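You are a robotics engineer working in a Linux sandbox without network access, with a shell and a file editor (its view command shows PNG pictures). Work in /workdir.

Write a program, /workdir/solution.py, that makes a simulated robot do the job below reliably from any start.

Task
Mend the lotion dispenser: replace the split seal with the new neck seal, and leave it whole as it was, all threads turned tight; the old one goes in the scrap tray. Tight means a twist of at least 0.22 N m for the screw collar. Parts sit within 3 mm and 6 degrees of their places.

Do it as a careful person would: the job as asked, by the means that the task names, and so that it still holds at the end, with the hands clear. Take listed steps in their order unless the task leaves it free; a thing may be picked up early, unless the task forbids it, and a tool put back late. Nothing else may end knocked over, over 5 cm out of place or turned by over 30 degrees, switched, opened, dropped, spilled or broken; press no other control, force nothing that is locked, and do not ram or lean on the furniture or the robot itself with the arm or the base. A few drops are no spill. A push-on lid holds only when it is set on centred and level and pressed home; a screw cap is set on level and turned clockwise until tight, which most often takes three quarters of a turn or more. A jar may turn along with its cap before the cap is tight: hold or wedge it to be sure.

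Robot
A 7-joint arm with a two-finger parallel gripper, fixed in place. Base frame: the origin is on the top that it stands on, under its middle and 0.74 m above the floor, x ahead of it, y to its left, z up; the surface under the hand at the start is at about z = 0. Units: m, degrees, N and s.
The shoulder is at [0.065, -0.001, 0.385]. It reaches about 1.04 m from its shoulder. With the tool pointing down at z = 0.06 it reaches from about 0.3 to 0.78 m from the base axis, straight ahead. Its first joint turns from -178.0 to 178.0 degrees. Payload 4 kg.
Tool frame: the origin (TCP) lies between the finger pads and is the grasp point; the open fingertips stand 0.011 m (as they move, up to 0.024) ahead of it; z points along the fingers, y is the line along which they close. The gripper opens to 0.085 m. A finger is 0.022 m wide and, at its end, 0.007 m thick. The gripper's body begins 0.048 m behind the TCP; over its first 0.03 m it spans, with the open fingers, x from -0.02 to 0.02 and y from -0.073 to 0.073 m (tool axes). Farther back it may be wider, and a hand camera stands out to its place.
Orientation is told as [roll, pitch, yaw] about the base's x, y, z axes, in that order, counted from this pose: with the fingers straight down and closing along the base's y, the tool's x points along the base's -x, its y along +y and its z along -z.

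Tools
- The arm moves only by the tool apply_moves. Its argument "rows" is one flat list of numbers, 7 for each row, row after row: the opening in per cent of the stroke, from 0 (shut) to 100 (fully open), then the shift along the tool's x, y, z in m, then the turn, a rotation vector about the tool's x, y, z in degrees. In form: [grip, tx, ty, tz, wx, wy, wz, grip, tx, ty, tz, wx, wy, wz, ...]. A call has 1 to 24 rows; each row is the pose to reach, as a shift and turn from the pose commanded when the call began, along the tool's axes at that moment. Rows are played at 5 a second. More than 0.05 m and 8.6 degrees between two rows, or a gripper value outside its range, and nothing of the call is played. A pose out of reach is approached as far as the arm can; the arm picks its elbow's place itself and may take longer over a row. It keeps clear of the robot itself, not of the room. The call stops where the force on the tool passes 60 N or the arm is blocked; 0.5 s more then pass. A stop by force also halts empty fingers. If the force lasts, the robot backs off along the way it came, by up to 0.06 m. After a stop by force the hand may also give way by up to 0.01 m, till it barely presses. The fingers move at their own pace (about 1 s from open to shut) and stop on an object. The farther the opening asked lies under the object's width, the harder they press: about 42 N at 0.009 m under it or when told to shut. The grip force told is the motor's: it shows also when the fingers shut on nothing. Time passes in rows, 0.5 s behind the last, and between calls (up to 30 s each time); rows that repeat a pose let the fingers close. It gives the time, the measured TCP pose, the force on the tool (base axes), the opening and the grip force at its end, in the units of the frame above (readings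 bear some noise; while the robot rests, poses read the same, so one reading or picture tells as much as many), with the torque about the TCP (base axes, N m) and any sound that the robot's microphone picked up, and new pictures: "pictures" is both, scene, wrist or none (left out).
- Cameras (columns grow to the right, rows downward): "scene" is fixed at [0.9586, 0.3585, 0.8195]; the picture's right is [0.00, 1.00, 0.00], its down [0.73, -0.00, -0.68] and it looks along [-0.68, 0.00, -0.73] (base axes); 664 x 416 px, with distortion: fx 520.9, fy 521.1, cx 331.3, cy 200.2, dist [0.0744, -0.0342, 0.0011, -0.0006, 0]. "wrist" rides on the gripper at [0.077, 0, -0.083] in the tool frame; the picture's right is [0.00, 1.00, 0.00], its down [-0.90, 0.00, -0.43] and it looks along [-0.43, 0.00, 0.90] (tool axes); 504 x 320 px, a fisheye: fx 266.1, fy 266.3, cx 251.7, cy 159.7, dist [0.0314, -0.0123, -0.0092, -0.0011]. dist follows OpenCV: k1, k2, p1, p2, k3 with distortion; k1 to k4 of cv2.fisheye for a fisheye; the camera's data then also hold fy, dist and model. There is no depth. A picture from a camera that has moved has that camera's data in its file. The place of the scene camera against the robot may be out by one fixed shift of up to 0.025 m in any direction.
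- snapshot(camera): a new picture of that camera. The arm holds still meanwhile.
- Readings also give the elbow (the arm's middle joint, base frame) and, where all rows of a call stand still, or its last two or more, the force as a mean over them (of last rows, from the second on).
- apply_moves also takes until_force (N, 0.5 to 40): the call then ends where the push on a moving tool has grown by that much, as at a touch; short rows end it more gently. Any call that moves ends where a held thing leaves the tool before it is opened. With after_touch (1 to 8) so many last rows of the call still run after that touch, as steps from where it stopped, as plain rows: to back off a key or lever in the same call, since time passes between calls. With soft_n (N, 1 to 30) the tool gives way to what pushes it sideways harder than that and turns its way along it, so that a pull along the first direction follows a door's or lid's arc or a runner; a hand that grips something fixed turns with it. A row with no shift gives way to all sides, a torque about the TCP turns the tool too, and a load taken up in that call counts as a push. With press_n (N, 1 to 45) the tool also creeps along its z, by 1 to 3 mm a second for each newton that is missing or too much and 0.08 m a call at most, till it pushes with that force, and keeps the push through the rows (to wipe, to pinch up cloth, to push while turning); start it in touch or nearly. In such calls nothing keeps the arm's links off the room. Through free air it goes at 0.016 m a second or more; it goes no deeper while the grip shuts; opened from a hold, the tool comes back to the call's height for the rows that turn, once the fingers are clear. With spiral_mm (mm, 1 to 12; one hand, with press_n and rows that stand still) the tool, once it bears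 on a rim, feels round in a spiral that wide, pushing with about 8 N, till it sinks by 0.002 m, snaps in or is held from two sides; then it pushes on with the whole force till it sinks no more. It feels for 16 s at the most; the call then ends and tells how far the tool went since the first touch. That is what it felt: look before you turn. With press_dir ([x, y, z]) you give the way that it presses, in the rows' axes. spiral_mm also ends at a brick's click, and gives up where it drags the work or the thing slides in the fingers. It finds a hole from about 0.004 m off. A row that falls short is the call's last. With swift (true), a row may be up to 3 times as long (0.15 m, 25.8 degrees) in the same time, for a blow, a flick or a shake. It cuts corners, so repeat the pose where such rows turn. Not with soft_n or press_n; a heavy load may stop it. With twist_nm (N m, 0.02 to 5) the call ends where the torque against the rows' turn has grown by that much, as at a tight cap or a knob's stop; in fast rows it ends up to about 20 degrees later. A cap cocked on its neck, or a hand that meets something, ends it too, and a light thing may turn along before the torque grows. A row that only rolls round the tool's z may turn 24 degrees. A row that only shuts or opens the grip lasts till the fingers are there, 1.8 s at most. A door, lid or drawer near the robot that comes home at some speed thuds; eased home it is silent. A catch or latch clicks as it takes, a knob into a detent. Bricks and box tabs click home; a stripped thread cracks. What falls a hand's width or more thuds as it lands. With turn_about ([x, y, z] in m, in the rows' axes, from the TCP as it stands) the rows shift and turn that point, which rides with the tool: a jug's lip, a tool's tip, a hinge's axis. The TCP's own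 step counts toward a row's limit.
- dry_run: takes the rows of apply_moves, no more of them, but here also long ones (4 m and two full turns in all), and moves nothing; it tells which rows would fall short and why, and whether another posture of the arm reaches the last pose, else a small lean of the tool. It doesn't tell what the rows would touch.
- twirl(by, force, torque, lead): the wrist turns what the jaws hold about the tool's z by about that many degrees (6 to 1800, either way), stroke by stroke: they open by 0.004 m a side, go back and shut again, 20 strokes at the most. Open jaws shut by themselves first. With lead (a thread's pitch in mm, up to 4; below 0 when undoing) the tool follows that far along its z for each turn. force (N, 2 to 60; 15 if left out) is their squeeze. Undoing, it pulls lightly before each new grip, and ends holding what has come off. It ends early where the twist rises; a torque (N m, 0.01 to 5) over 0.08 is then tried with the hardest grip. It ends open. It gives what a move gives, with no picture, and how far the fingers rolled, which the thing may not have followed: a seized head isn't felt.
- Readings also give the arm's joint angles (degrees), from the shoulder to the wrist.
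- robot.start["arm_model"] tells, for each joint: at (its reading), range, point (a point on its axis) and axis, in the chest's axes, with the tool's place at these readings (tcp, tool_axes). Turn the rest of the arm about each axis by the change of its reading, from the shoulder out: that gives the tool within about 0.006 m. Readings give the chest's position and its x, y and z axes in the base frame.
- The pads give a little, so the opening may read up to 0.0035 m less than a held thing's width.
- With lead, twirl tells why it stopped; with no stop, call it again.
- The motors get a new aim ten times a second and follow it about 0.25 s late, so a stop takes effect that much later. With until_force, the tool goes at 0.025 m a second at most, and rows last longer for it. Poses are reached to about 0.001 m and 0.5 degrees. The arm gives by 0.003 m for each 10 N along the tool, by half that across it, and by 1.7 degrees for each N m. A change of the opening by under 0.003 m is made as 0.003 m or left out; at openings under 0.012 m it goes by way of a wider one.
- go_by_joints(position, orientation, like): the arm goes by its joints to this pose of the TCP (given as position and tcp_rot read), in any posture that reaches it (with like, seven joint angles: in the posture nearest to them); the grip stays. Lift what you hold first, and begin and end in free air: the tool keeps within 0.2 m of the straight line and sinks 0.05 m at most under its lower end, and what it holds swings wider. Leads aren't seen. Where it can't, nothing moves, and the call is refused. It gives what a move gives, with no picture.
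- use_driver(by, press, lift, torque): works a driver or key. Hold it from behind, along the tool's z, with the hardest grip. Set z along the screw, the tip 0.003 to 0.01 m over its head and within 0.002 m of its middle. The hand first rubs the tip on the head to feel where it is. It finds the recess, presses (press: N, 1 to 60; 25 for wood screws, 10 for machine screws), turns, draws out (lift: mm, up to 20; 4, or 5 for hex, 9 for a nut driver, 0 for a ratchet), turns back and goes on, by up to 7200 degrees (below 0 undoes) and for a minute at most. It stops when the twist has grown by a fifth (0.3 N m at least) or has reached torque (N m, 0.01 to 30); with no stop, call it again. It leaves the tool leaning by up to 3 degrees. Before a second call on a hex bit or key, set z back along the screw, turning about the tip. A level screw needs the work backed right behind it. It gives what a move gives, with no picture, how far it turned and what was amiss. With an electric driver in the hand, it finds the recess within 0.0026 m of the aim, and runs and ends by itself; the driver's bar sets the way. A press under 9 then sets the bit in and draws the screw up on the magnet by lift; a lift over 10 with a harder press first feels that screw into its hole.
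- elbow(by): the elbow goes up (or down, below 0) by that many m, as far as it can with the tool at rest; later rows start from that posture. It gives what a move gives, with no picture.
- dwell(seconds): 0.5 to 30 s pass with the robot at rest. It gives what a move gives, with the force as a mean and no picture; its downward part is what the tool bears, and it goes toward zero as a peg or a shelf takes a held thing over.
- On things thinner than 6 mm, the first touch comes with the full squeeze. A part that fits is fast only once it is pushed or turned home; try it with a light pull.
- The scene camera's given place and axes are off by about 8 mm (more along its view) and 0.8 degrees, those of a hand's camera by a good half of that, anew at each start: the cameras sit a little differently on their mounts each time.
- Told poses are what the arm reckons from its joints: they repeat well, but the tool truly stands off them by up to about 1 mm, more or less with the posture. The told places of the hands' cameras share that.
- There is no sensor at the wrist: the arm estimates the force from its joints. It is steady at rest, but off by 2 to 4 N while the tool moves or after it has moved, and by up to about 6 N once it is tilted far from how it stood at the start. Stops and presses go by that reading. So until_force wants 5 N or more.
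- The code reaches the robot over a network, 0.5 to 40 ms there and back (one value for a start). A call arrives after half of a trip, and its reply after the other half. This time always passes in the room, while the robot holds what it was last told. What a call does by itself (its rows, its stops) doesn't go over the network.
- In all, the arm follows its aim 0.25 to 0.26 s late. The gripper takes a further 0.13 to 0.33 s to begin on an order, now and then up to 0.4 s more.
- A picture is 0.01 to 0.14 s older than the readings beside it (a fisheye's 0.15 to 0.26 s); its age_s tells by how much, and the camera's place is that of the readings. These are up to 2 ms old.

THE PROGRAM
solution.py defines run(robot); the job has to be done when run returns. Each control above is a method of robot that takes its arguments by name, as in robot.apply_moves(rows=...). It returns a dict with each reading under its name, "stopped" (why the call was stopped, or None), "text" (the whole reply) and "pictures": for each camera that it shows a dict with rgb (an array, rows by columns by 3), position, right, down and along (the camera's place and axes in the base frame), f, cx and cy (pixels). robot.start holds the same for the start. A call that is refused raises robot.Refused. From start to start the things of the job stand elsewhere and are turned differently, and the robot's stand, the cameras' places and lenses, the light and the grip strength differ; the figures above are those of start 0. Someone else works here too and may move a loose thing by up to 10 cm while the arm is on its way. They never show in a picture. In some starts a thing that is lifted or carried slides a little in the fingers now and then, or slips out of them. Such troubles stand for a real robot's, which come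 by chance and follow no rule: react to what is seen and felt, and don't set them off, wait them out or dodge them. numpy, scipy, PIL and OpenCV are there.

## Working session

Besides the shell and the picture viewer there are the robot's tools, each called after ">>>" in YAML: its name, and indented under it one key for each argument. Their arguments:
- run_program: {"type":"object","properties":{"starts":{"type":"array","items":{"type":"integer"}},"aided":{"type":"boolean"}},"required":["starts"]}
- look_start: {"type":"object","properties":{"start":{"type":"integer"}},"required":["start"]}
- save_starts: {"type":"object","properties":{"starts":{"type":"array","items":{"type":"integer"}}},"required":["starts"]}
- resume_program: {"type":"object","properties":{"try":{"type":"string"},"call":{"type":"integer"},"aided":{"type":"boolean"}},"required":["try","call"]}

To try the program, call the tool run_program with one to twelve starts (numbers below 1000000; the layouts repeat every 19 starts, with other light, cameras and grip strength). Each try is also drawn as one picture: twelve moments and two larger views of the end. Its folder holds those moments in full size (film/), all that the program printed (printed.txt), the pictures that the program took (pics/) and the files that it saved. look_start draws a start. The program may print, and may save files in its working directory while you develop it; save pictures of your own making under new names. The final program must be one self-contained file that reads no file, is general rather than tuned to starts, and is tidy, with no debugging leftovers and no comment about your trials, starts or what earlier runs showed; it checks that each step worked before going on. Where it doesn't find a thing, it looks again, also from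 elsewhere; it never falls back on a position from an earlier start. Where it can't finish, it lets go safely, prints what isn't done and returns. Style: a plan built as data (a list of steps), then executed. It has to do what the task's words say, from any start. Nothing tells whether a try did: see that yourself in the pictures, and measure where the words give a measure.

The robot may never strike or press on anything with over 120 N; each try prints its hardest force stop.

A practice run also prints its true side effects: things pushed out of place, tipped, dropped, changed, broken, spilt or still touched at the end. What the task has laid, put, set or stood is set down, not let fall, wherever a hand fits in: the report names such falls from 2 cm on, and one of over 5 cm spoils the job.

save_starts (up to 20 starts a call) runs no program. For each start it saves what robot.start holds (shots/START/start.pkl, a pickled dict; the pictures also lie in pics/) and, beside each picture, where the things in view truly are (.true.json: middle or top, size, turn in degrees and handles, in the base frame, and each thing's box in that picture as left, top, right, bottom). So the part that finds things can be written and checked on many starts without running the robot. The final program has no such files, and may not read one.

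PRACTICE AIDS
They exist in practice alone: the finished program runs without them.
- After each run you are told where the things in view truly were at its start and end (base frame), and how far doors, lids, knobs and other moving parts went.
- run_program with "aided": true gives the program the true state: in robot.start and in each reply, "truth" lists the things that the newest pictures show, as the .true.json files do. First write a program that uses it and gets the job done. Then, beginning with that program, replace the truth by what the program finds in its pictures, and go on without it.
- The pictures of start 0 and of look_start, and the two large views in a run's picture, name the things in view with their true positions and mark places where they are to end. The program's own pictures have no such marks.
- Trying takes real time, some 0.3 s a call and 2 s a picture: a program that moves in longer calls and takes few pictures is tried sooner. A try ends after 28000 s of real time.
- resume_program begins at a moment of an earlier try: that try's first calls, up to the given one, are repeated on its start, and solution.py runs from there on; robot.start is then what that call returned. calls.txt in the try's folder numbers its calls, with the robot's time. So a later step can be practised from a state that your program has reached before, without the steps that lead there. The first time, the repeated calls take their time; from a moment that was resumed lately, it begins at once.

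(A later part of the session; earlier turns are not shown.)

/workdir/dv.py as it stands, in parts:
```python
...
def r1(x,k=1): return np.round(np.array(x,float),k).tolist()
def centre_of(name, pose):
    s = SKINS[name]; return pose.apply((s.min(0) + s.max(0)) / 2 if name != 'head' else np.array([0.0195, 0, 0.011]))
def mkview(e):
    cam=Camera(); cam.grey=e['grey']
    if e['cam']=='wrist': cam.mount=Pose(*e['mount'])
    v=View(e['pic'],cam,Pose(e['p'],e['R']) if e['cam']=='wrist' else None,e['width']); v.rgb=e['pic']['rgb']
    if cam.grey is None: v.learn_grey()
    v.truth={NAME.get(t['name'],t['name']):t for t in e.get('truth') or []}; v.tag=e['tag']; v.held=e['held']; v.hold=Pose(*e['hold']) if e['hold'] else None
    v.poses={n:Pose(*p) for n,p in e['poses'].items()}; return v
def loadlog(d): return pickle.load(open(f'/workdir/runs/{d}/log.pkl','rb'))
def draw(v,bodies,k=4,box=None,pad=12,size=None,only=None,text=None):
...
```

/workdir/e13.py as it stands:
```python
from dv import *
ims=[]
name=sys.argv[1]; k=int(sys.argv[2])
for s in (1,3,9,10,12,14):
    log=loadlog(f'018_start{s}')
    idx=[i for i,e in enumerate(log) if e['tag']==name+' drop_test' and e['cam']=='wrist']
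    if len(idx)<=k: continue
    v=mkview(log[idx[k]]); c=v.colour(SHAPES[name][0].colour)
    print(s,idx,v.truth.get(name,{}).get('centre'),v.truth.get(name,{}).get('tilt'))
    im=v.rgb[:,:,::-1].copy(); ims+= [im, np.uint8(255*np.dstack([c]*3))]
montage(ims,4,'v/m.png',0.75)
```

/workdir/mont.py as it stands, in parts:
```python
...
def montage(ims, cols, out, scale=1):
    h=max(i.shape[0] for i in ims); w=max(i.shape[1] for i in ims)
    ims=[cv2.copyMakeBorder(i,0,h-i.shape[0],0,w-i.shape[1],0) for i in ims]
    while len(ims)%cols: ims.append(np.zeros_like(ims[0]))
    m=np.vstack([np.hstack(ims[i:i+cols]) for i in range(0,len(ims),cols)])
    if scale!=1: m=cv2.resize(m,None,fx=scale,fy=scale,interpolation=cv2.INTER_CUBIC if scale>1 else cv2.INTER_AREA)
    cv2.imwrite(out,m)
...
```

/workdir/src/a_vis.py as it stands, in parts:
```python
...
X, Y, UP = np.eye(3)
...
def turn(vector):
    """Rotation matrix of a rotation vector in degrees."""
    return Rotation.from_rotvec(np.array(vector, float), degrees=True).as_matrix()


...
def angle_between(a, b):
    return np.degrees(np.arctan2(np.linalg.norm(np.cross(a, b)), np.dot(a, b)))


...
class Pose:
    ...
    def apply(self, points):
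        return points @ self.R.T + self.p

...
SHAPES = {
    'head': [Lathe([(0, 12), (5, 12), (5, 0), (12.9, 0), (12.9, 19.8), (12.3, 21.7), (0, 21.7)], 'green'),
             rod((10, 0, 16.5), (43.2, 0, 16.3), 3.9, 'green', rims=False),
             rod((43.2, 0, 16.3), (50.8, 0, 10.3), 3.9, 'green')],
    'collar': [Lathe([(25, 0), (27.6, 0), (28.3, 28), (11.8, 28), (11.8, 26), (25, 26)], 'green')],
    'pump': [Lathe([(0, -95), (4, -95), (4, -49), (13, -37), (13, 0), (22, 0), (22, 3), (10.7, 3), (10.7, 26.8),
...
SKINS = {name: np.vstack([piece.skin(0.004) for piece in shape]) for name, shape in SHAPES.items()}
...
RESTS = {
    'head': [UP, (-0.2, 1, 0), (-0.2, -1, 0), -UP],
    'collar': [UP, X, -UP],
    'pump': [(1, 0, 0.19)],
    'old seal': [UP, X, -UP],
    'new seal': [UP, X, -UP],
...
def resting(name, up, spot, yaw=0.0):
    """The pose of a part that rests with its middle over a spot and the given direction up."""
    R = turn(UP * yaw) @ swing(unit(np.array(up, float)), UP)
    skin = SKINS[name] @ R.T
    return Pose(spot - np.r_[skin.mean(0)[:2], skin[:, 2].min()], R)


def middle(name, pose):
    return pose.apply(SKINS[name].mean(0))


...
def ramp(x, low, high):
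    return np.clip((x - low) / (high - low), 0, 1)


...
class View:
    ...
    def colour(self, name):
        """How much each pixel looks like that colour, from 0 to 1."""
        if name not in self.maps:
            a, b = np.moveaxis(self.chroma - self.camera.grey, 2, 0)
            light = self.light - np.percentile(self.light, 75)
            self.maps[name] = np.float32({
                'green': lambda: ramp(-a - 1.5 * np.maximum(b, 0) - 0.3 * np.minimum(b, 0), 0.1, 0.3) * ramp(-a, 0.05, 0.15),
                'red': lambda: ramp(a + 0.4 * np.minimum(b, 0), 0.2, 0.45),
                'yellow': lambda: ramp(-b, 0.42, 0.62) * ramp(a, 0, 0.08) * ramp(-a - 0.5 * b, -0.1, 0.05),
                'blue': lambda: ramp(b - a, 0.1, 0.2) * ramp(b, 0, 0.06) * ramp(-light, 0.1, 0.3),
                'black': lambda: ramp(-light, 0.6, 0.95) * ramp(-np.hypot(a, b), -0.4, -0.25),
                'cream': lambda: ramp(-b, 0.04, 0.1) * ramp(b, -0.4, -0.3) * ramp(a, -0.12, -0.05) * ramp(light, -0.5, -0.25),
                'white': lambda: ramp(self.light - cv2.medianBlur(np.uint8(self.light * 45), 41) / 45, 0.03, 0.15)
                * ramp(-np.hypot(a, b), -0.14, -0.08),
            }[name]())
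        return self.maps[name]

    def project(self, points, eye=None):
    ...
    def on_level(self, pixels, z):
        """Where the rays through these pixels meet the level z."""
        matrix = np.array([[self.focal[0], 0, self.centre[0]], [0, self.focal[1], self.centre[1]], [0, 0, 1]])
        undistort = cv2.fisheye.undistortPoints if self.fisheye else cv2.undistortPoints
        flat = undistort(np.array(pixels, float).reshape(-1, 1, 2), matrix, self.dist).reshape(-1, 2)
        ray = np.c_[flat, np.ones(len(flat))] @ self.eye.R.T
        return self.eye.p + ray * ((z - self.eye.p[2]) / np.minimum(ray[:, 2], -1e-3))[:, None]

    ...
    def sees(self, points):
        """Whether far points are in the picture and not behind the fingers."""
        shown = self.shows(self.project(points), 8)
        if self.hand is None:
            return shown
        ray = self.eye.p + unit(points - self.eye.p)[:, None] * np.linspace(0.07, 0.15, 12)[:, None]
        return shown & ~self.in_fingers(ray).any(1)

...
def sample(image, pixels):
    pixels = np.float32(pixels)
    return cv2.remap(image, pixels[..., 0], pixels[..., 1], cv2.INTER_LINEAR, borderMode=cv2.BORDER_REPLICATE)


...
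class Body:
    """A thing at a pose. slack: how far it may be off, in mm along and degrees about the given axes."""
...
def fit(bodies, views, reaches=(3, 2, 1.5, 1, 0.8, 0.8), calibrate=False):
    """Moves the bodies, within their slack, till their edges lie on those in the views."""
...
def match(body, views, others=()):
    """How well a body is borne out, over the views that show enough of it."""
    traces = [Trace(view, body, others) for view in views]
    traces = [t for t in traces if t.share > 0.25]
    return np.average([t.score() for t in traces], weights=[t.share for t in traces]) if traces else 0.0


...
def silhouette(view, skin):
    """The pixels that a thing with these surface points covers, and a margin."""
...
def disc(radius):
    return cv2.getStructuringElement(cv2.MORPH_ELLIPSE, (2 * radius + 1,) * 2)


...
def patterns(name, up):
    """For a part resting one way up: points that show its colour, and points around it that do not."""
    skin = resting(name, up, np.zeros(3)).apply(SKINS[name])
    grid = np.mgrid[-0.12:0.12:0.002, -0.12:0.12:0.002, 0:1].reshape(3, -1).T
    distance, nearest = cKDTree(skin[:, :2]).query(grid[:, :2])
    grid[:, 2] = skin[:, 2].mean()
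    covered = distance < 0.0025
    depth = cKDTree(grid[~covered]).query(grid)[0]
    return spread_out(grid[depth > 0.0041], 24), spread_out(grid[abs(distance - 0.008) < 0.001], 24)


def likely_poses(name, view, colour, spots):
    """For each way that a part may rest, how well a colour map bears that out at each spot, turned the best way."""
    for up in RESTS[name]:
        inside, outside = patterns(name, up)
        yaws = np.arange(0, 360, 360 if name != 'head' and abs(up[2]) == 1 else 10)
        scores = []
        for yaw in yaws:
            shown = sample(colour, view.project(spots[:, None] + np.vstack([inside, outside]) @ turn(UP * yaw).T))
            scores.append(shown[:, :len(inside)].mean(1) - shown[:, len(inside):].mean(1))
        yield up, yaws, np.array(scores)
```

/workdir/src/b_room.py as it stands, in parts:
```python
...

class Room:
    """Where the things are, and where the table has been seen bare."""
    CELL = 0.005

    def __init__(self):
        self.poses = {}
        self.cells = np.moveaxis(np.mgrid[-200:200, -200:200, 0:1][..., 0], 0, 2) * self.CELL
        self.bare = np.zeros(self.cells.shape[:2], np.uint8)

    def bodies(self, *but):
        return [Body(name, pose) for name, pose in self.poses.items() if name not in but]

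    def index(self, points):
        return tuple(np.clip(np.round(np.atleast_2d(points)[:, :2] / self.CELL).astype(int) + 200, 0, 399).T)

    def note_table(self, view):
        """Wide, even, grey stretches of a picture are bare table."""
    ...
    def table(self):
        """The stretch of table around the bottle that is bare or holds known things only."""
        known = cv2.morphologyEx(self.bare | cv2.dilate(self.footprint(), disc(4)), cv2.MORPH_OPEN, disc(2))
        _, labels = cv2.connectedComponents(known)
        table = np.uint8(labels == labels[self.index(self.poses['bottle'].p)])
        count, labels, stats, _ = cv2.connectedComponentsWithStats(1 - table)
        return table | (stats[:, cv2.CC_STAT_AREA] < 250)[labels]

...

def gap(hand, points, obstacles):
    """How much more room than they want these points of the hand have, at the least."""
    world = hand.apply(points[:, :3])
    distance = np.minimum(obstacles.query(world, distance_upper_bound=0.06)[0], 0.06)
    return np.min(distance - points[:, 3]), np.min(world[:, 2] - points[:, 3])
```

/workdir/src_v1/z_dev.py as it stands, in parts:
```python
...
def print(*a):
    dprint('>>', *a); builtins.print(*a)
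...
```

View /workdir/v/m.png

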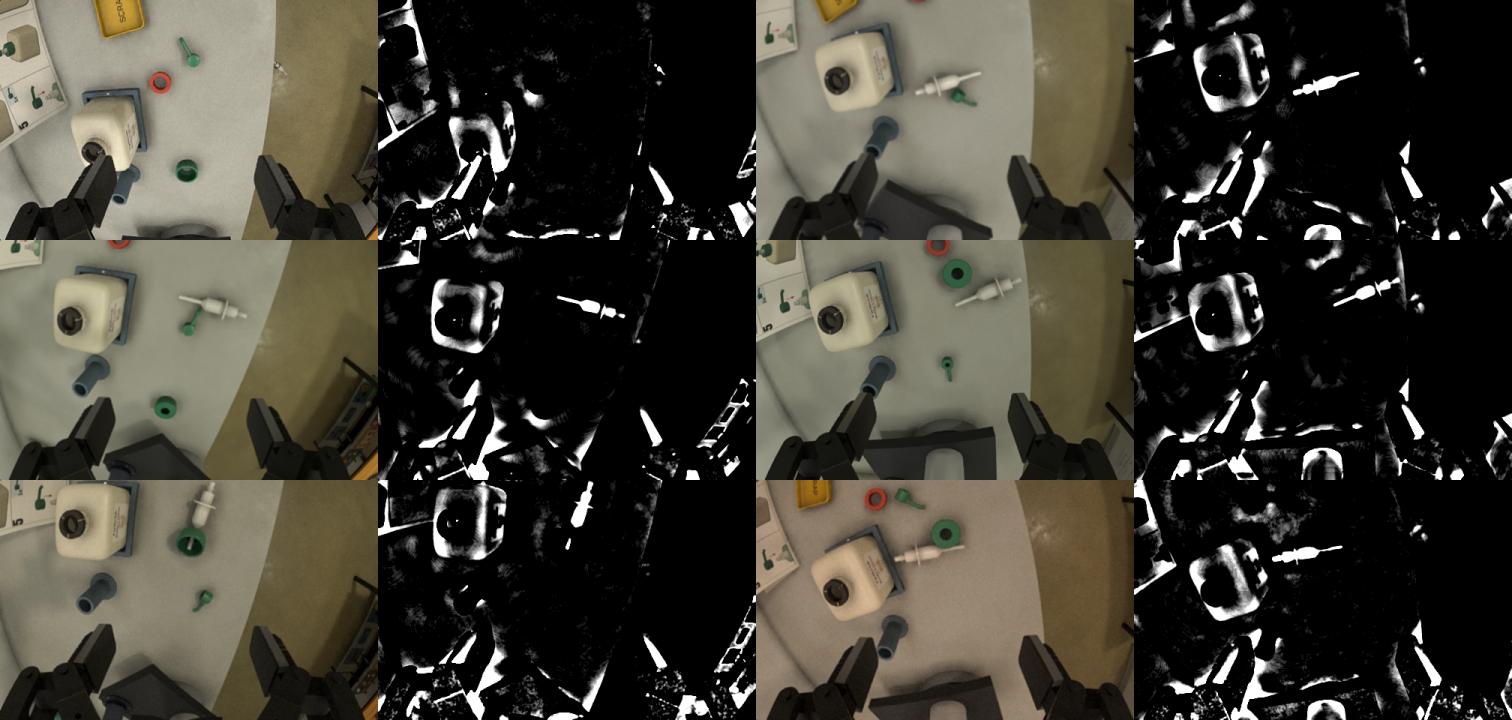

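```bash
cd /workdir && python3 - <<'E'
s=open('src/a_vis.py').read()
a=s.index("def likely_poses(")
s=s[:a]+'''def likely_poses(name, view, colour, spots):
    """Groups of poses, one group for each place where a colour map looks like the part, the likeliest first."""
    ways, scores = [], []
    for up in RESTS[name]:
        inside, outside = patterns(name, up)
        for yaw in range(0, 360, 360 if name != 'head' and abs(up[2]) == 1 else 10):
            shown = sample(colour, view.project(spots[:, None] + np.vstack([inside, outside]) @ turn(UP * yaw).T))
            ways.append((up, yaw))
            scores.append(shown[:, :len(inside)].mean(1) - shown[:, len(inside):].mean(1))
    scores, groups = np.array(scores), []
    while len(groups) < 3 and scores.max() > 0.3:
        near = np.linalg.norm(spots - spots[scores.max(0).argmax()], axis=1) < 0.045
        best, poses = np.where(near, scores, -1), []
        for way in np.argsort(-best.max(1)):
            pose = resting(name, ways[way][0], spots[best[way].argmax()], ways[way][1])
            if best[way].max() > 0.5 * best.max() and all(unlike(name, pose, other) for other in poses):
                poses.append(pose)
        groups.append(poses[:6])
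        scores[:, near] = -1
    return groups


def unlike(name, a, b):
    return angle_between(a.axis, b.axis) > 45 or name == 'head' and angle_between(a.R[:, 0], b.R[:, 0]) > 45
'''
open('src/a_vis.py','w').write(s)
s=open('src/b_room.py').read()
s=s.replace('''

def gap(hand''','''
    def sightings(self, name, view):
        """Where and how a lost part may lie, on the table or on the bottle's shoulder, going by one view."""
        colour = view.colour(SHAPES[name][0].colour).copy()
        for other, pose in self.poses.items():
            if SHAPES[other][0].colour in (SHAPES[name][0].colour, 'cream' if name == 'pump' else None):
                colour[silhouette(view, pose.apply(SKINS[other]))] = 0
        pixels = np.argwhere(cv2.morphologyEx(np.uint8(colour > 0.5), cv2.MORPH_OPEN, disc(1)))[:, ::-1]
        if not len(pixels):
            return []
        shoulder = np.zeros_like(self.bare)
        shoulder[self.index(self.poses['bottle'].apply(SKINS['bottle']))] = 1
        spots = []
        for level, top in ((0, cv2.dilate(self.table(), disc(4)) & (1 - shoulder)), (SHOULDER_TOP, shoulder)):
            points = view.on_level(pixels, level + 0.012)
            points = points[view.sees(points) & (top[self.index(points)] > 0)]
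            cells = np.unique(np.round(points[:, :2] / 0.003), axis=0)
            cells = np.unique((cells[:, None] + np.mgrid[-6:7:3, -6:7:3].reshape(2, -1).T).reshape(-1, 2), axis=0)
            spots.append(np.c_[cells * 0.003, np.full(len(cells), level)])
        spots = np.vstack(spots)[:20000]
        return likely_poses(name, view, colour, spots) if len(spots) else []


def gap(hand''')
s=s.replace('''class Room:''','''SHOULDER_TOP = 0.115


class Room:''')
open('src/b_room.py','w').write(s)
E
cat > e14.py <<'E'
from dv import *
for s in (1,3,9,10,12,14):
    log=loadlog(f'018_start{s}'); V=[mkview(e) for e in log]
    room=Room()
    for v in V[:6]: v.camera=V[7].camera; room.note_table(v)
    for name in sys.argv[1:]:
        idx=[i for i,e in enumerate(log) if e['tag']==name+' drop_test' and e['cam']=='wrist']
        if not idx: continue
        v=V[idx[0]]; room.poses=dict(v.poses); room.note_table(v); t=v.truth.get(name)
        if not t: continue
        t0=time.time(); groups=room.sightings(name,v); t1=time.time()
        print(s,name,'truth',t['centre'],t['tilt'],t['yaw'],f'{t1-t0:.1f}s')
        for g in groups:
            out=[]
            W=[V[i] for i in idx[1:3]] if len(idx)>1 and np.linalg.norm(middle(name,g[0])-t['centre'])<0.05 else []
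            for p in g:
                b=Body(name,p,(6,6,1,3,3,10),pivot=SKINS[name].mean(0)); oth=room.bodies(name)
                fit([b]+oth,[v],(3,2,1.5,1)); s0=match(b,[v],oth); s1=0
                if W: fit([b]+oth,[v]+W,(4,3,2,1.5,1,.8)); s1=match(b,W,oth)
                out.append(f"t{b.pose.tilt:.0f} {s0:.2f}/{s1:.2f} e{np.linalg.norm(centre_of(name,b.pose)-t['centre'])*1000:.0f}")
            print('     ',' | '.join(out))
E
python3 e14.py head collar pump "old seal" "new seal"
```

```text
1 head truth [0.648, -0.015, 0.011] 0 26.0 1.3s
      t177 0.85/0.77 e1 | t1 0.88/0.95 e1 | t92 0.61/0.59 e3 | t93 0.67/0.44 e4 | t179 0.39/0.55 e38 | t1 0.41/0.51 e29
      t90 0.67/0.00 e408 | t1 0.77/0.00 e406 | t180 0.39/0.00 e411 | t0 0.45/0.00 e390 | t89 0.59/0.00 e425 | t179 0.40/0.00 e391
      t90 0.10/0.00 e510 | t90 0.12/0.00 e509 | t90 0.09/0.00 e519 | t90 0.14/0.00 e522 | t179 0.10/0.00 e522 | t179 0.18/0.00 e530
1 collar truth [0.358, -0.002, 0.014] 180 5.0 0.5s
      t1 0.74/0.78 e1 | t179 0.80/0.83 e1 | t88 0.50/0.37 e11 | t93 0.36/0.37 e13 | t95 0.35/0.31 e13 | t87 0.34/0.20 e17
      t85 0.23/0.00 e445 | t92 0.17/0.00 e440 | t89 0.10/0.00 e414 | t90 0.14/0.00 e433 | t91 0.19/0.00 e419 | t178 0.15/0.00 e451
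      t90 0.29/0.00 e289 | t90 0.42/0.00 e289 | t90 0.18/0.00 e275 | t89 0.23/0.00 e285 | t91 0.21/0.00 e280 | t88 0.12/0.00 e277
1 pump truth [0.479, -0.562, -0.723] 79 104.0 1.2s
      t79 0.49/0.00 e1265 | t80 0.63/0.00 e1281
      t79 0.51/0.00 e1323 | t79 0.50/0.00 e1320 | t81 0.44/0.00 e1304 | t81 0.29/0.00 e1302 | t77 0.31/0.00 e1305
      t79 0.57/0.00 e1385 | t79 0.53/0.00 e1401
3 head truth [0.373, 0.177, 0.009] 101 -83.0 0.4s
      t93 0.92/0.92 e2 | t4 0.76/0.72 e3 | t176 0.62/0.57 e2 | t88 0.66/0.62 e3 | t175 0.49/0.49 e37 | t95 0.50/0.40 e29
3 collar truth [1.971, -1.014, -0.712] 90 146.0 0.2s
      t88 0.26/0.00 e2126 | t93 0.28/0.00 e2127 | t91 0.20/0.00 e2134 | t89 0.07/0.00 e2134 | t91 0.15/0.00 e2127 | t87 0.34/0.00 e2142
      t88 0.21/0.00 e2560 | t88 0.20/0.00 e2561 | t91 0.13/0.00 e2544 | t90 0.12/0.00 e2558 | t91 0.09/0.00 e2546 | t90 0.08/0.00 e2540
3 pump truth [0.384, 0.23, 0.017] 79 14.0 1.2s
      t79 0.88/0.94 e1 | t78 0.49/0.43 e39 | t79 0.26/0.23 e8
      t77 0.57/0.00 e428 | t80 0.47/0.00 e376
      t78 0.46/0.00 e381 | t79 0.38/0.00 e361
3 old seal truth [0.443, 0.223, 0.008] 180 -149.0 1.2s
      t7 0.94/0.74 e1 | t177 0.78/0.78 e1 | t88 0.56/0.26 e16 | t83 0.48/0.36 e15 | t89 0.35/0.23 e17 | t91 0.27/0.14 e17
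      t93 0.78/0.00 e375 | t87 0.76/0.00 e371 | t179 0.25/0.00 e371
      t84 0.61/0.00 e437 | t92 0.70/0.00 e447
3 new seal truth [0.409, 0.198, 0.016] 159 -116.0 0.1s
      t8 0.71/0.78 e9 | t173 0.66/0.66 e5 | t89 0.50/0.42 e13 | t95 0.45/0.33 e16 | t90 0.48/0.49 e13 | t91 0.49/0.37 e18
9 head truth [0.327, 0.403, 0.011] 0 33.0 0.4s
      t177 0.82/0.77 e1 | t1 0.86/0.91 e1 | t89 0.85/0.67 e3 | t90 0.72/0.45 e3 | t179 0.43/0.47 e36 | t90 0.42/0.37 e39
9 collar truth [0.146, 0.244, 0.014] 0 130.0 0.3s
      t0 0.90/0.00 e2 | t177 0.84/0.00 e2 | t87 0.50/0.00 e19 | t93 0.62/0.00 e18 | t93 0.45/0.00 e21 | t93 0.54/0.00 e19
      t93 0.34/0.00 e243 | t92 0.35/0.00 e245 | t89 0.25/0.00 e241 | t90 0.34/0.00 e243 | t86 0.12/0.00 e223 | t92 0.14/0.00 e225
9 pump truth [0.37, 0.41, 0.017] 79 37.0 1.2s
      t80 0.42/0.00 e395 | t80 0.39/0.00 e362
      t78 0.43/0.00 e561 | t81 0.33/0.00 e519 | t79 0.36/0.00 e517 | t80 0.18/0.00 e516 | t74 0.22/0.00 e523
      t81 0.33/0.00 e407 | t79 0.25/0.00 e448
9 old seal truth [0.315, 0.472, 0.012] 169 -140.0 1.1s
      t8 0.98/0.88 e6 | t168 0.83/0.82 e2 | t87 0.56/0.47 e6 | t85 0.38/0.44 e11 | t90 0.65/0.48 e13 | t92 0.32/0.25 e12
      t90 0.00/0.00 e240 | t90 0.00/0.00 e242 | t90 0.00/0.00 e252 | t0 0.00/0.00 e259 | t90 0.00/0.00 e249 | t90 0.00/0.00 e251
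      t91 0.16/0.00 e196 | t91 0.17/0.00 e196 | t89 0.11/0.00 e198 | t91 0.17/0.00 e192 | t88 0.24/0.00 e204 | t90 0.30/0.00 e198
9 new seal truth [0.346, 0.486, 0.018] 150 26.0 0.1s
      t11 0.96/0.76 e10 | t170 0.73/0.62 e11 | t102 0.47/0.27 e17 | t79 0.42/0.27 e17 | t93 0.44/0.24 e13 | t86 0.39/0.19 e18
10 head truth [0.261, -0.048, 0.011] 180 179.0 0.5s
      t1 0.86/0.00 e1 | t179 0.91/0.00 e1 | t91 0.71/0.00 e3 | t89 0.68/0.00 e3 | t1 0.50/0.00 e37 | t91 0.45/0.00 e34
10 collar truth [0.468, -0.102, 0.014] 0 156.0 0.3s
      t176 1.00/0.66 e2 | t1 0.66/0.79 e1 | t94 0.36/0.23 e15 | t92 0.32/0.24 e15 | t87 0.39/0.31 e13 | t89 0.38/0.13 e19
      t90 0.53/0.00 e206 | t89 0.28/0.00 e206 | t91 0.28/0.00 e201 | t88 0.19/0.00 e203 | t86 0.11/0.00 e197 | t93 0.06/0.00 e192
10 pump truth [0.423, -0.156, 0.017] 79 16.0 1.0s
      t79 0.45/0.00 e622 | t79 0.57/0.00 e647
      t82 0.36/0.00 e432 | t79 0.72/0.00 e433 | t78 0.30/0.00 e435 | t78 0.30/0.00 e449 | t79 0.37/0.00 e454
      t76 0.59/0.56 e5 | t77 0.55/0.33 e25
10 old seal truth [0.401, -0.199, 0.008] 180 53.0 1.3s
      t1 1.00/0.90 e5 | t178 0.88/0.84 e1 | t92 0.65/0.36 e14 | t90 0.43/0.38 e15 | t88 0.43/0.33 e18 | t83 0.59/0.29 e13
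      t90 0.00/0.00 e385 | t90 0.00/0.00 e384 | t90 0.00/0.00 e384 | t90 0.00/0.00 e384 | t90 0.00/0.00 e385 | t90 0.00/0.00 e386
      t90 0.00/0.00 e376 | t90 0.00/0.00 e376 | t90 0.00/0.00 e377 | t90 0.00/0.00 e381 | t90 0.00/0.00 e375 | t90 0.00/0.00 e378
10 new seal truth [0.38, -0.087, 0.008] 180 73.0 0.1s
      t178 0.76/0.85 e1 | t1 0.95/0.93 e4 | t95 0.41/0.26 e19 | t97 0.37/0.23 e19 | t81 0.19/0.13 e18 | t76 0.21/0.20 e20
12 head truth [0.292, 0.258, 0.009] 90 -161.0 0.4s
      t88 0.93/0.93 e2 | t172 0.61/0.53 e5 | t9 0.71/0.61 e3 | t96 0.67/0.49 e5 | t174 0.43/0.34 e32 | t173 0.37/0.33 e37
12 collar truth [0.351, 0.382, 0.014] 0 -155.0 0.3s
      t175 0.88/0.68 e2 | t0 0.87/0.80 e2 | t89 0.32/0.21 e17 | t86 0.32/0.29 e17 | t86 0.38/0.21 e16 | t89 0.39/0.18 e16
      t91 0.31/0.00 e134 | t90 0.27/0.00 e132 | t95 0.32/0.00 e132 | t91 0.28/0.00 e105 | t87 0.15/0.00 e125 | t91 0.23/0.00 e118
12 pump truth [0.399, 0.416, 0.019] 85 119.0 0.8s
      t78 0.49/0.00 e532 | t78 0.46/0.00 e503 | t84 0.38/0.00 e493 | t80 0.31/0.00 e487
      t77 0.53/0.00 e578 | t83 0.34/0.00 e543 | t78 0.28/0.00 e525 | t78 0.28/0.00 e546 | t81 0.32/0.00 e529
      t86 0.88/0.75 e2 | t72 0.47/0.34 e43
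12 old seal truth [0.338, 0.383, 0.033] 29 35.0 0.7s
      t2 0.76/0.39 e26 | t179 0.62/0.34 e26 | t87 0.33/0.38 e15 | t90 0.29/0.24 e17 | t86 0.39/0.42 e14 | t95 0.38/0.32 e11
      t90 0.10/0.00 e282 | t90 0.00/0.00 e277 | t90 0.00/0.00 e278 | t90 0.00/0.00 e278 | t90 0.00/0.00 e277 | t90 0.00/0.00 e281
      t90 0.00/0.00 e241 | t90 0.00/0.00 e241 | t91 0.37/0.00 e201 | t89 0.50/0.00 e201 | t90 0.00/0.00 e236 | t90 0.00/0.00 e236
12 new seal truth [0.339, 0.382, 0.05] 28 -16.0 0.2s
      t3 0.89/0.39 e42 | t174 0.50/0.37 e43 | t88 0.53/0.40 e32 | t91 0.60/0.33 e30 | t81 0.50/0.30 e29 | t90 0.30/0.28 e32
14 head truth [0.524, -0.081, 0.011] 180 -133.0 0.4s
      t178 0.94/0.87 e0 | t7 0.84/0.68 e1 | t93 0.59/0.52 e3 | t91 0.60/0.51 e4 | t177 0.47/0.55 e37 | t87 0.42/0.20 e33
14 collar truth [0.459, -0.131, 0.014] 0 158.0 0.3s
      t173 0.86/0.73 e1 | t1 1.00/0.82 e1 | t94 0.37/0.29 e18 | t84 0.44/0.22 e17 | t92 0.42/0.27 e18 | t92 0.37/0.22 e16
      t85 0.43/0.00 e96 | t91 0.33/0.00 e95 | t88 0.17/0.00 e98 | t93 0.12/0.00 e110 | t88 0.23/0.00 e107 | t179 0.22/0.00 e94
14 pump truth [0.435, -0.09, 0.017] 80 -13.0 1.4s
      t80 0.85/0.81 e1 | t80 0.60/0.33 e30
      t79 0.51/0.00 e394 | t79 0.44/0.00 e359 | t81 0.39/0.00 e362 | t79 0.33/0.00 e392
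      t78 0.38/0.00 e410 | t79 0.49/0.00 e385 | t80 0.43/0.00 e418 | t80 0.35/0.00 e404 | t79 0.28/0.00 e400 | t81 0.29/0.00 e410
14 old seal truth [0.408, -0.077, 0.014] 23 16.0 1.2s
      t8 0.66/0.63 e5 | t86 0.65/0.38 e9 | t178 0.59/0.42 e7 | t90 0.35/0.28 e10 | t92 0.41/0.27 e10 | t91 0.41/0.25 e11
      t90 0.00/0.00 e202 | t90 0.00/0.00 e201 | t90 0.00/0.00 e204 | t90 0.00/0.00 e203 | t90 0.00/0.00 e204 | t90 0.00/0.00 e197
      t93 0.68/0.00 e405 | t89 0.73/0.00 e412
```

```bash
cd /workdir && python3 - <<'E'
s=open('src/a_vis.py').read()
s=s.replace("""                'white': lambda: ramp(self.light - cv2.medianBlur(np.uint8(self.light * 45), 41) / 45, 0.03, 0.15)
                * ramp(-np.hypot(a, b), -0.14, -0.08),
""","""                'white': lambda: ramp(cv2.morphologyEx(self.light, cv2.MORPH_TOPHAT, disc(16)), 0.08, 0.2)
                * ramp(light, -0.05, 0.12) * ramp(-np.hypot(a, b), -0.14, -0.08),
""")
s=s.replace("grid[depth > 0.0041]","grid[depth > 0.0039]").replace("len(groups) < 3 and","len(groups) < 4 and")
open('src/a_vis.py','w').write(s)
s=open('src/b_room.py').read()
s=s.replace("cv2.dilate(self.table(), disc(4)) & (1 - shoulder)","cv2.dilate(self.table(), disc(2)) & (1 - shoulder)")
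open('src/b_room.py','w').write(s)
E
python3 e13.py pump 0; python3 e14.py pump
```

```text
1 [22] [0.479, -0.562, -0.723] 79
3 [19, 21, 22, 23] [0.384, 0.23, 0.017] 79
9 [21, 23, 24, 25] [0.37, 0.41, 0.017] 79
10 [19, 21, 22, 23] [0.423, -0.156, 0.017] 79
12 [22, 24, 25, 26] [0.399, 0.416, 0.019] 85
14 [22, 24, 25, 26] [0.435, -0.09, 0.017] 80
1 pump truth [0.479, -0.562, -0.723] 79 104.0 0.4s
      t77 0.36/0.00 e1295 | t80 0.34/0.00 e1301 | t82 0.24/0.00 e1258 | t82 0.43/0.00 e1286 | t75 0.29/0.00 e1280 | t80 0.25/0.00 e1271
      t80 0.32/0.00 e1270 | t80 0.45/0.00 e1252 | t80 0.21/0.00 e1268 | t80 0.26/0.00 e1240 | t81 0.33/0.00 e1254 | t75 0.33/0.00 e1269
      t77 0.44/0.00 e1221 | t79 0.37/0.00 e1207 | t79 0.41/0.00 e1224 | t80 0.37/0.00 e1199 | t80 0.14/0.00 e1206
      t79 0.29/0.00 e1181 | t79 0.45/0.00 e1188 | t80 0.35/0.00 e1159 | t78 0.35/0.00 e1172 | t78 0.33/0.00 e1162
3 pump truth [0.384, 0.23, 0.017] 79 14.0 0.3s
      t79 0.88/0.94 e1 | t78 0.49/0.43 e39 | t79 0.26/0.23 e8
      t77 0.23/0.00 e470 | t79 0.36/0.00 e464 | t80 0.20/0.00 e502 | t79 0.24/0.00 e460 | t81 0.24/0.00 e514
      t79 0.32/0.00 e401 | t77 0.44/0.00 e415 | t80 0.36/0.00 e390 | t81 0.37/0.00 e413 | t81 0.21/0.00 e409
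      t79 0.40/0.00 e516 | t79 0.40/0.00 e504 | t82 0.26/0.00 e524 | t79 0.24/0.00 e509 | t79 0.53/0.00 e519 | t81 0.26/0.00 e516
9 pump truth [0.37, 0.41, 0.017] 79 37.0 0.3s
      t80 0.30/0.00 e452 | t79 0.43/0.00 e494 | t80 0.26/0.00 e473 | t81 0.38/0.00 e461 | t82 0.34/0.00 e476
      t81 0.36/0.35 e14 | t84 0.53/0.38 e3 | t77 0.37/0.29 e31 | t77 0.25/0.15 e32
      t77 0.29/0.00 e517 | t78 0.40/0.00 e495 | t78 0.24/0.00 e507 | t79 0.16/0.00 e493 | t81 0.21/0.00 e504
      t80 0.39/0.23 e13 | t76 0.31/0.28 e34 | t83 0.44/0.25 e33 | t77 0.26/0.14 e38
10 pump truth [0.423, -0.156, 0.017] 79 16.0 0.4s
      t79 0.41/0.00 e528 | t81 0.34/0.00 e494 | t77 0.35/0.00 e516 | t78 0.12/0.00 e528
      t81 0.28/0.00 e433 | t79 0.34/0.00 e452 | t78 0.37/0.00 e426 | t80 0.36/0.00 e441
      t78 0.50/0.00 e611 | t79 0.53/0.00 e641 | t79 0.45/0.00 e626 | t81 0.61/0.00 e641 | t79 0.29/0.00 e619
      t84 0.39/0.25 e23 | t79 0.47/0.32 e5 | t78 0.18/0.13 e33
12 pump truth [0.399, 0.416, 0.019] 85 119.0 0.4s
      t80 0.36/0.00 e382 | t80 0.35/0.00 e365 | t81 0.38/0.00 e337 | t80 0.30/0.00 e355 | t78 0.49/0.00 e334 | t81 0.24/0.00 e395
      t76 0.46/0.00 e274 | t80 0.36/0.00 e293 | t80 0.23/0.00 e281 | t81 0.41/0.00 e273 | t76 0.35/0.00 e299
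      t79 0.54/0.00 e498 | t78 0.45/0.00 e525 | t81 0.26/0.00 e489 | t81 0.45/0.00 e495 | t77 0.34/0.00 e500
      t79 0.43/0.32 e46 | t77 0.35/0.24 e15 | t76 0.34/0.16 e31 | t75 0.27/0.15 e26 | t81 0.30/0.23 e22
14 pump truth [0.435, -0.09, 0.017] 80 -13.0 0.3s
      t80 0.85/0.81 e1 | t84 0.47/0.37 e46 | t83 0.41/0.35 e46
      t80 0.36/0.00 e359 | t81 0.43/0.00 e391 | t82 0.37/0.00 e390 | t81 0.46/0.00 e387 | t80 0.30/0.00 e404
      t78 0.47/0.00 e66 | t77 0.43/0.00 e47 | t81 0.48/0.00 e63
      t79 0.30/0.00 e404 | t80 0.43/0.00 e418 | t77 0.36/0.00 e414 | t79 0.52/0.00 e391 | t79 0.35/0.00 e414
```

View /workdir/v/m.png

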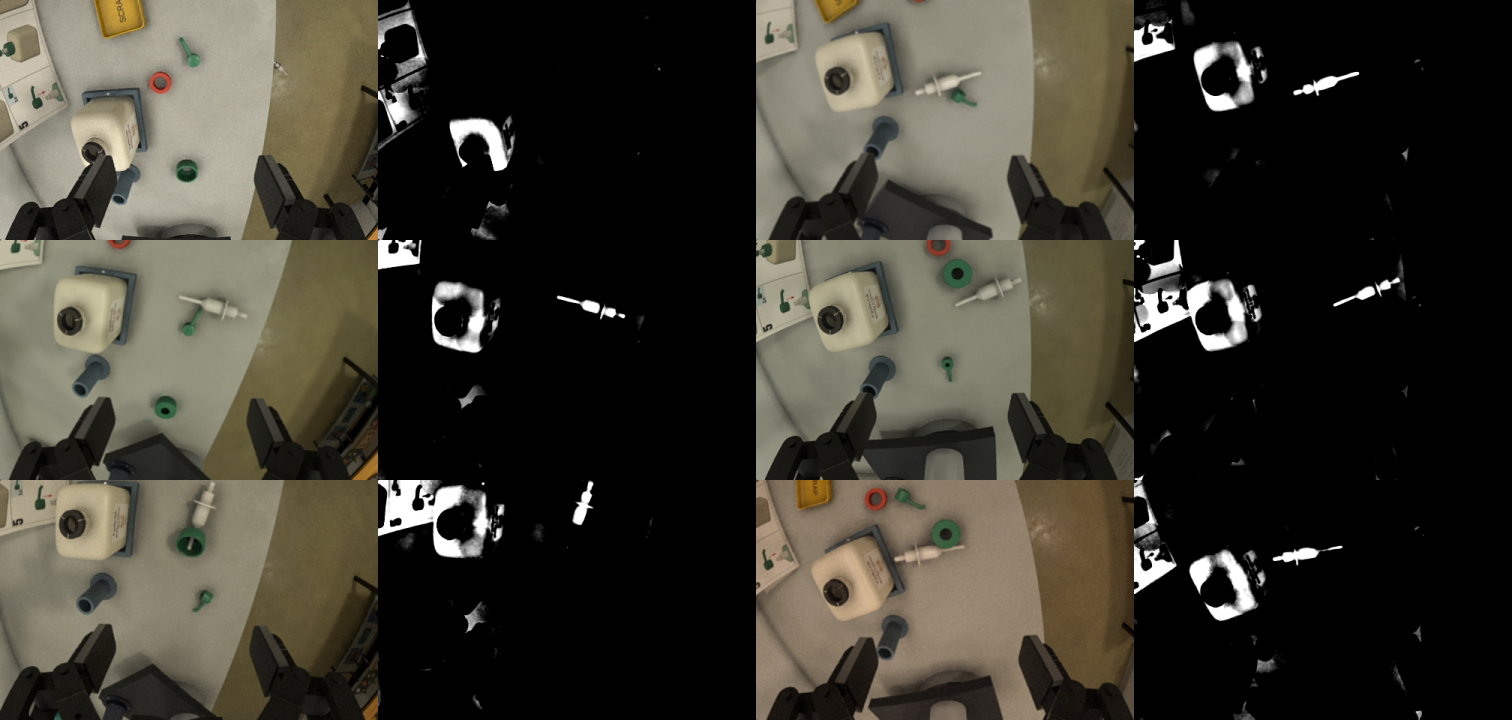

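```bash
cd /workdir && cat > e15.py <<'E'
from dv import *
ims=[]; name='pump'
for s in (9,10):
    log=loadlog(f'018_start{s}'); V=[mkview(e) for e in log]
    room=Room()
    for v in V[:6]: v.camera=V[7].camera; room.note_table(v)
    idx=[i for i,e in enumerate(log) if e['tag']==name+' drop_test' and e['cam']=='wrist']
    v=V[idx[0]]; room.poses=dict(v.poses); room.note_table(v)
    groups=room.sightings(name,v)
    im=draw(v,[Body(name,g[0]) for g in groups],k=1.5,box=(0,0,504,320))
    T=room.table(); c=room.cells[(T>0)&(cv2.erode(T,disc(1))==0)]
    for p in v.project(c): cv2.circle(im,tuple(np.int32(p*1.5)),1,(255,0,0),-1)
    ims.append(im)
i,o=patterns('pump',RESTS['pump'][0]); print(r1(i*1000,0)); print(r1(o*1000,0))
montage(ims,2,'v/m.png')
E
python3 e15.py
```

```text
[[-60.0, -4.0, 19.0], [78.0, 4.0, 19.0], [8.0, 12.0, 19.0], [-16.0, -22.0, 19.0], [42.0, -4.0, 19.0], [-28.0, 10.0, 19.0], [16.0, -12.0, 19.0], [-38.0, -10.0, 19.0], [-8.0, -2.0, 19.0], [26.0, 6.0, 19.0], [60.0, 0.0, 19.0], [-14.0, 20.0, 19.0], [-46.0, 6.0, 19.0], [-22.0, -8.0, 19.0], [2.0, -12.0, 19.0], [12.0, 0.0, 19.0], [30.0, -6.0, 19.0], [-16.0, 8.0, 19.0], [-4.0, 10.0, 19.0], [-36.0, 2.0, 19.0], [70.0, -4.0, 19.0], [-48.0, -6.0, 19.0], [-12.0, -12.0, 19.0], [50.0, 4.0, 19.0]]
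[[-70.0, -6.0, 19.0], [88.0, 4.0, 19.0], [8.0, 20.0, 19.0], [-18.0, -30.0, 19.0], [44.0, -12.0, 19.0], [-34.0, 18.0, 19.0], [12.0, -20.0, 19.0], [60.0, 12.0, 19.0], [-44.0, -18.0, 19.0], [34.0, 14.0, 19.0], [70.0, -12.0, 19.0], [-14.0, 30.0, 19.0], [-56.0, 12.0, 19.0], [28.0, -18.0, 19.0], [-4.0, -20.0, 19.0], [-28.0, -18.0, 19.0], [76.0, 12.0, 19.0], [84.0, -10.0, 19.0], [-58.0, -12.0, 19.0], [22.0, 20.0, 19.0], [-68.0, 8.0, 19.0], [46.0, 12.0, 19.0], [58.0, -12.0, 19.0], [-4.0, 20.0, 19.0]]
```

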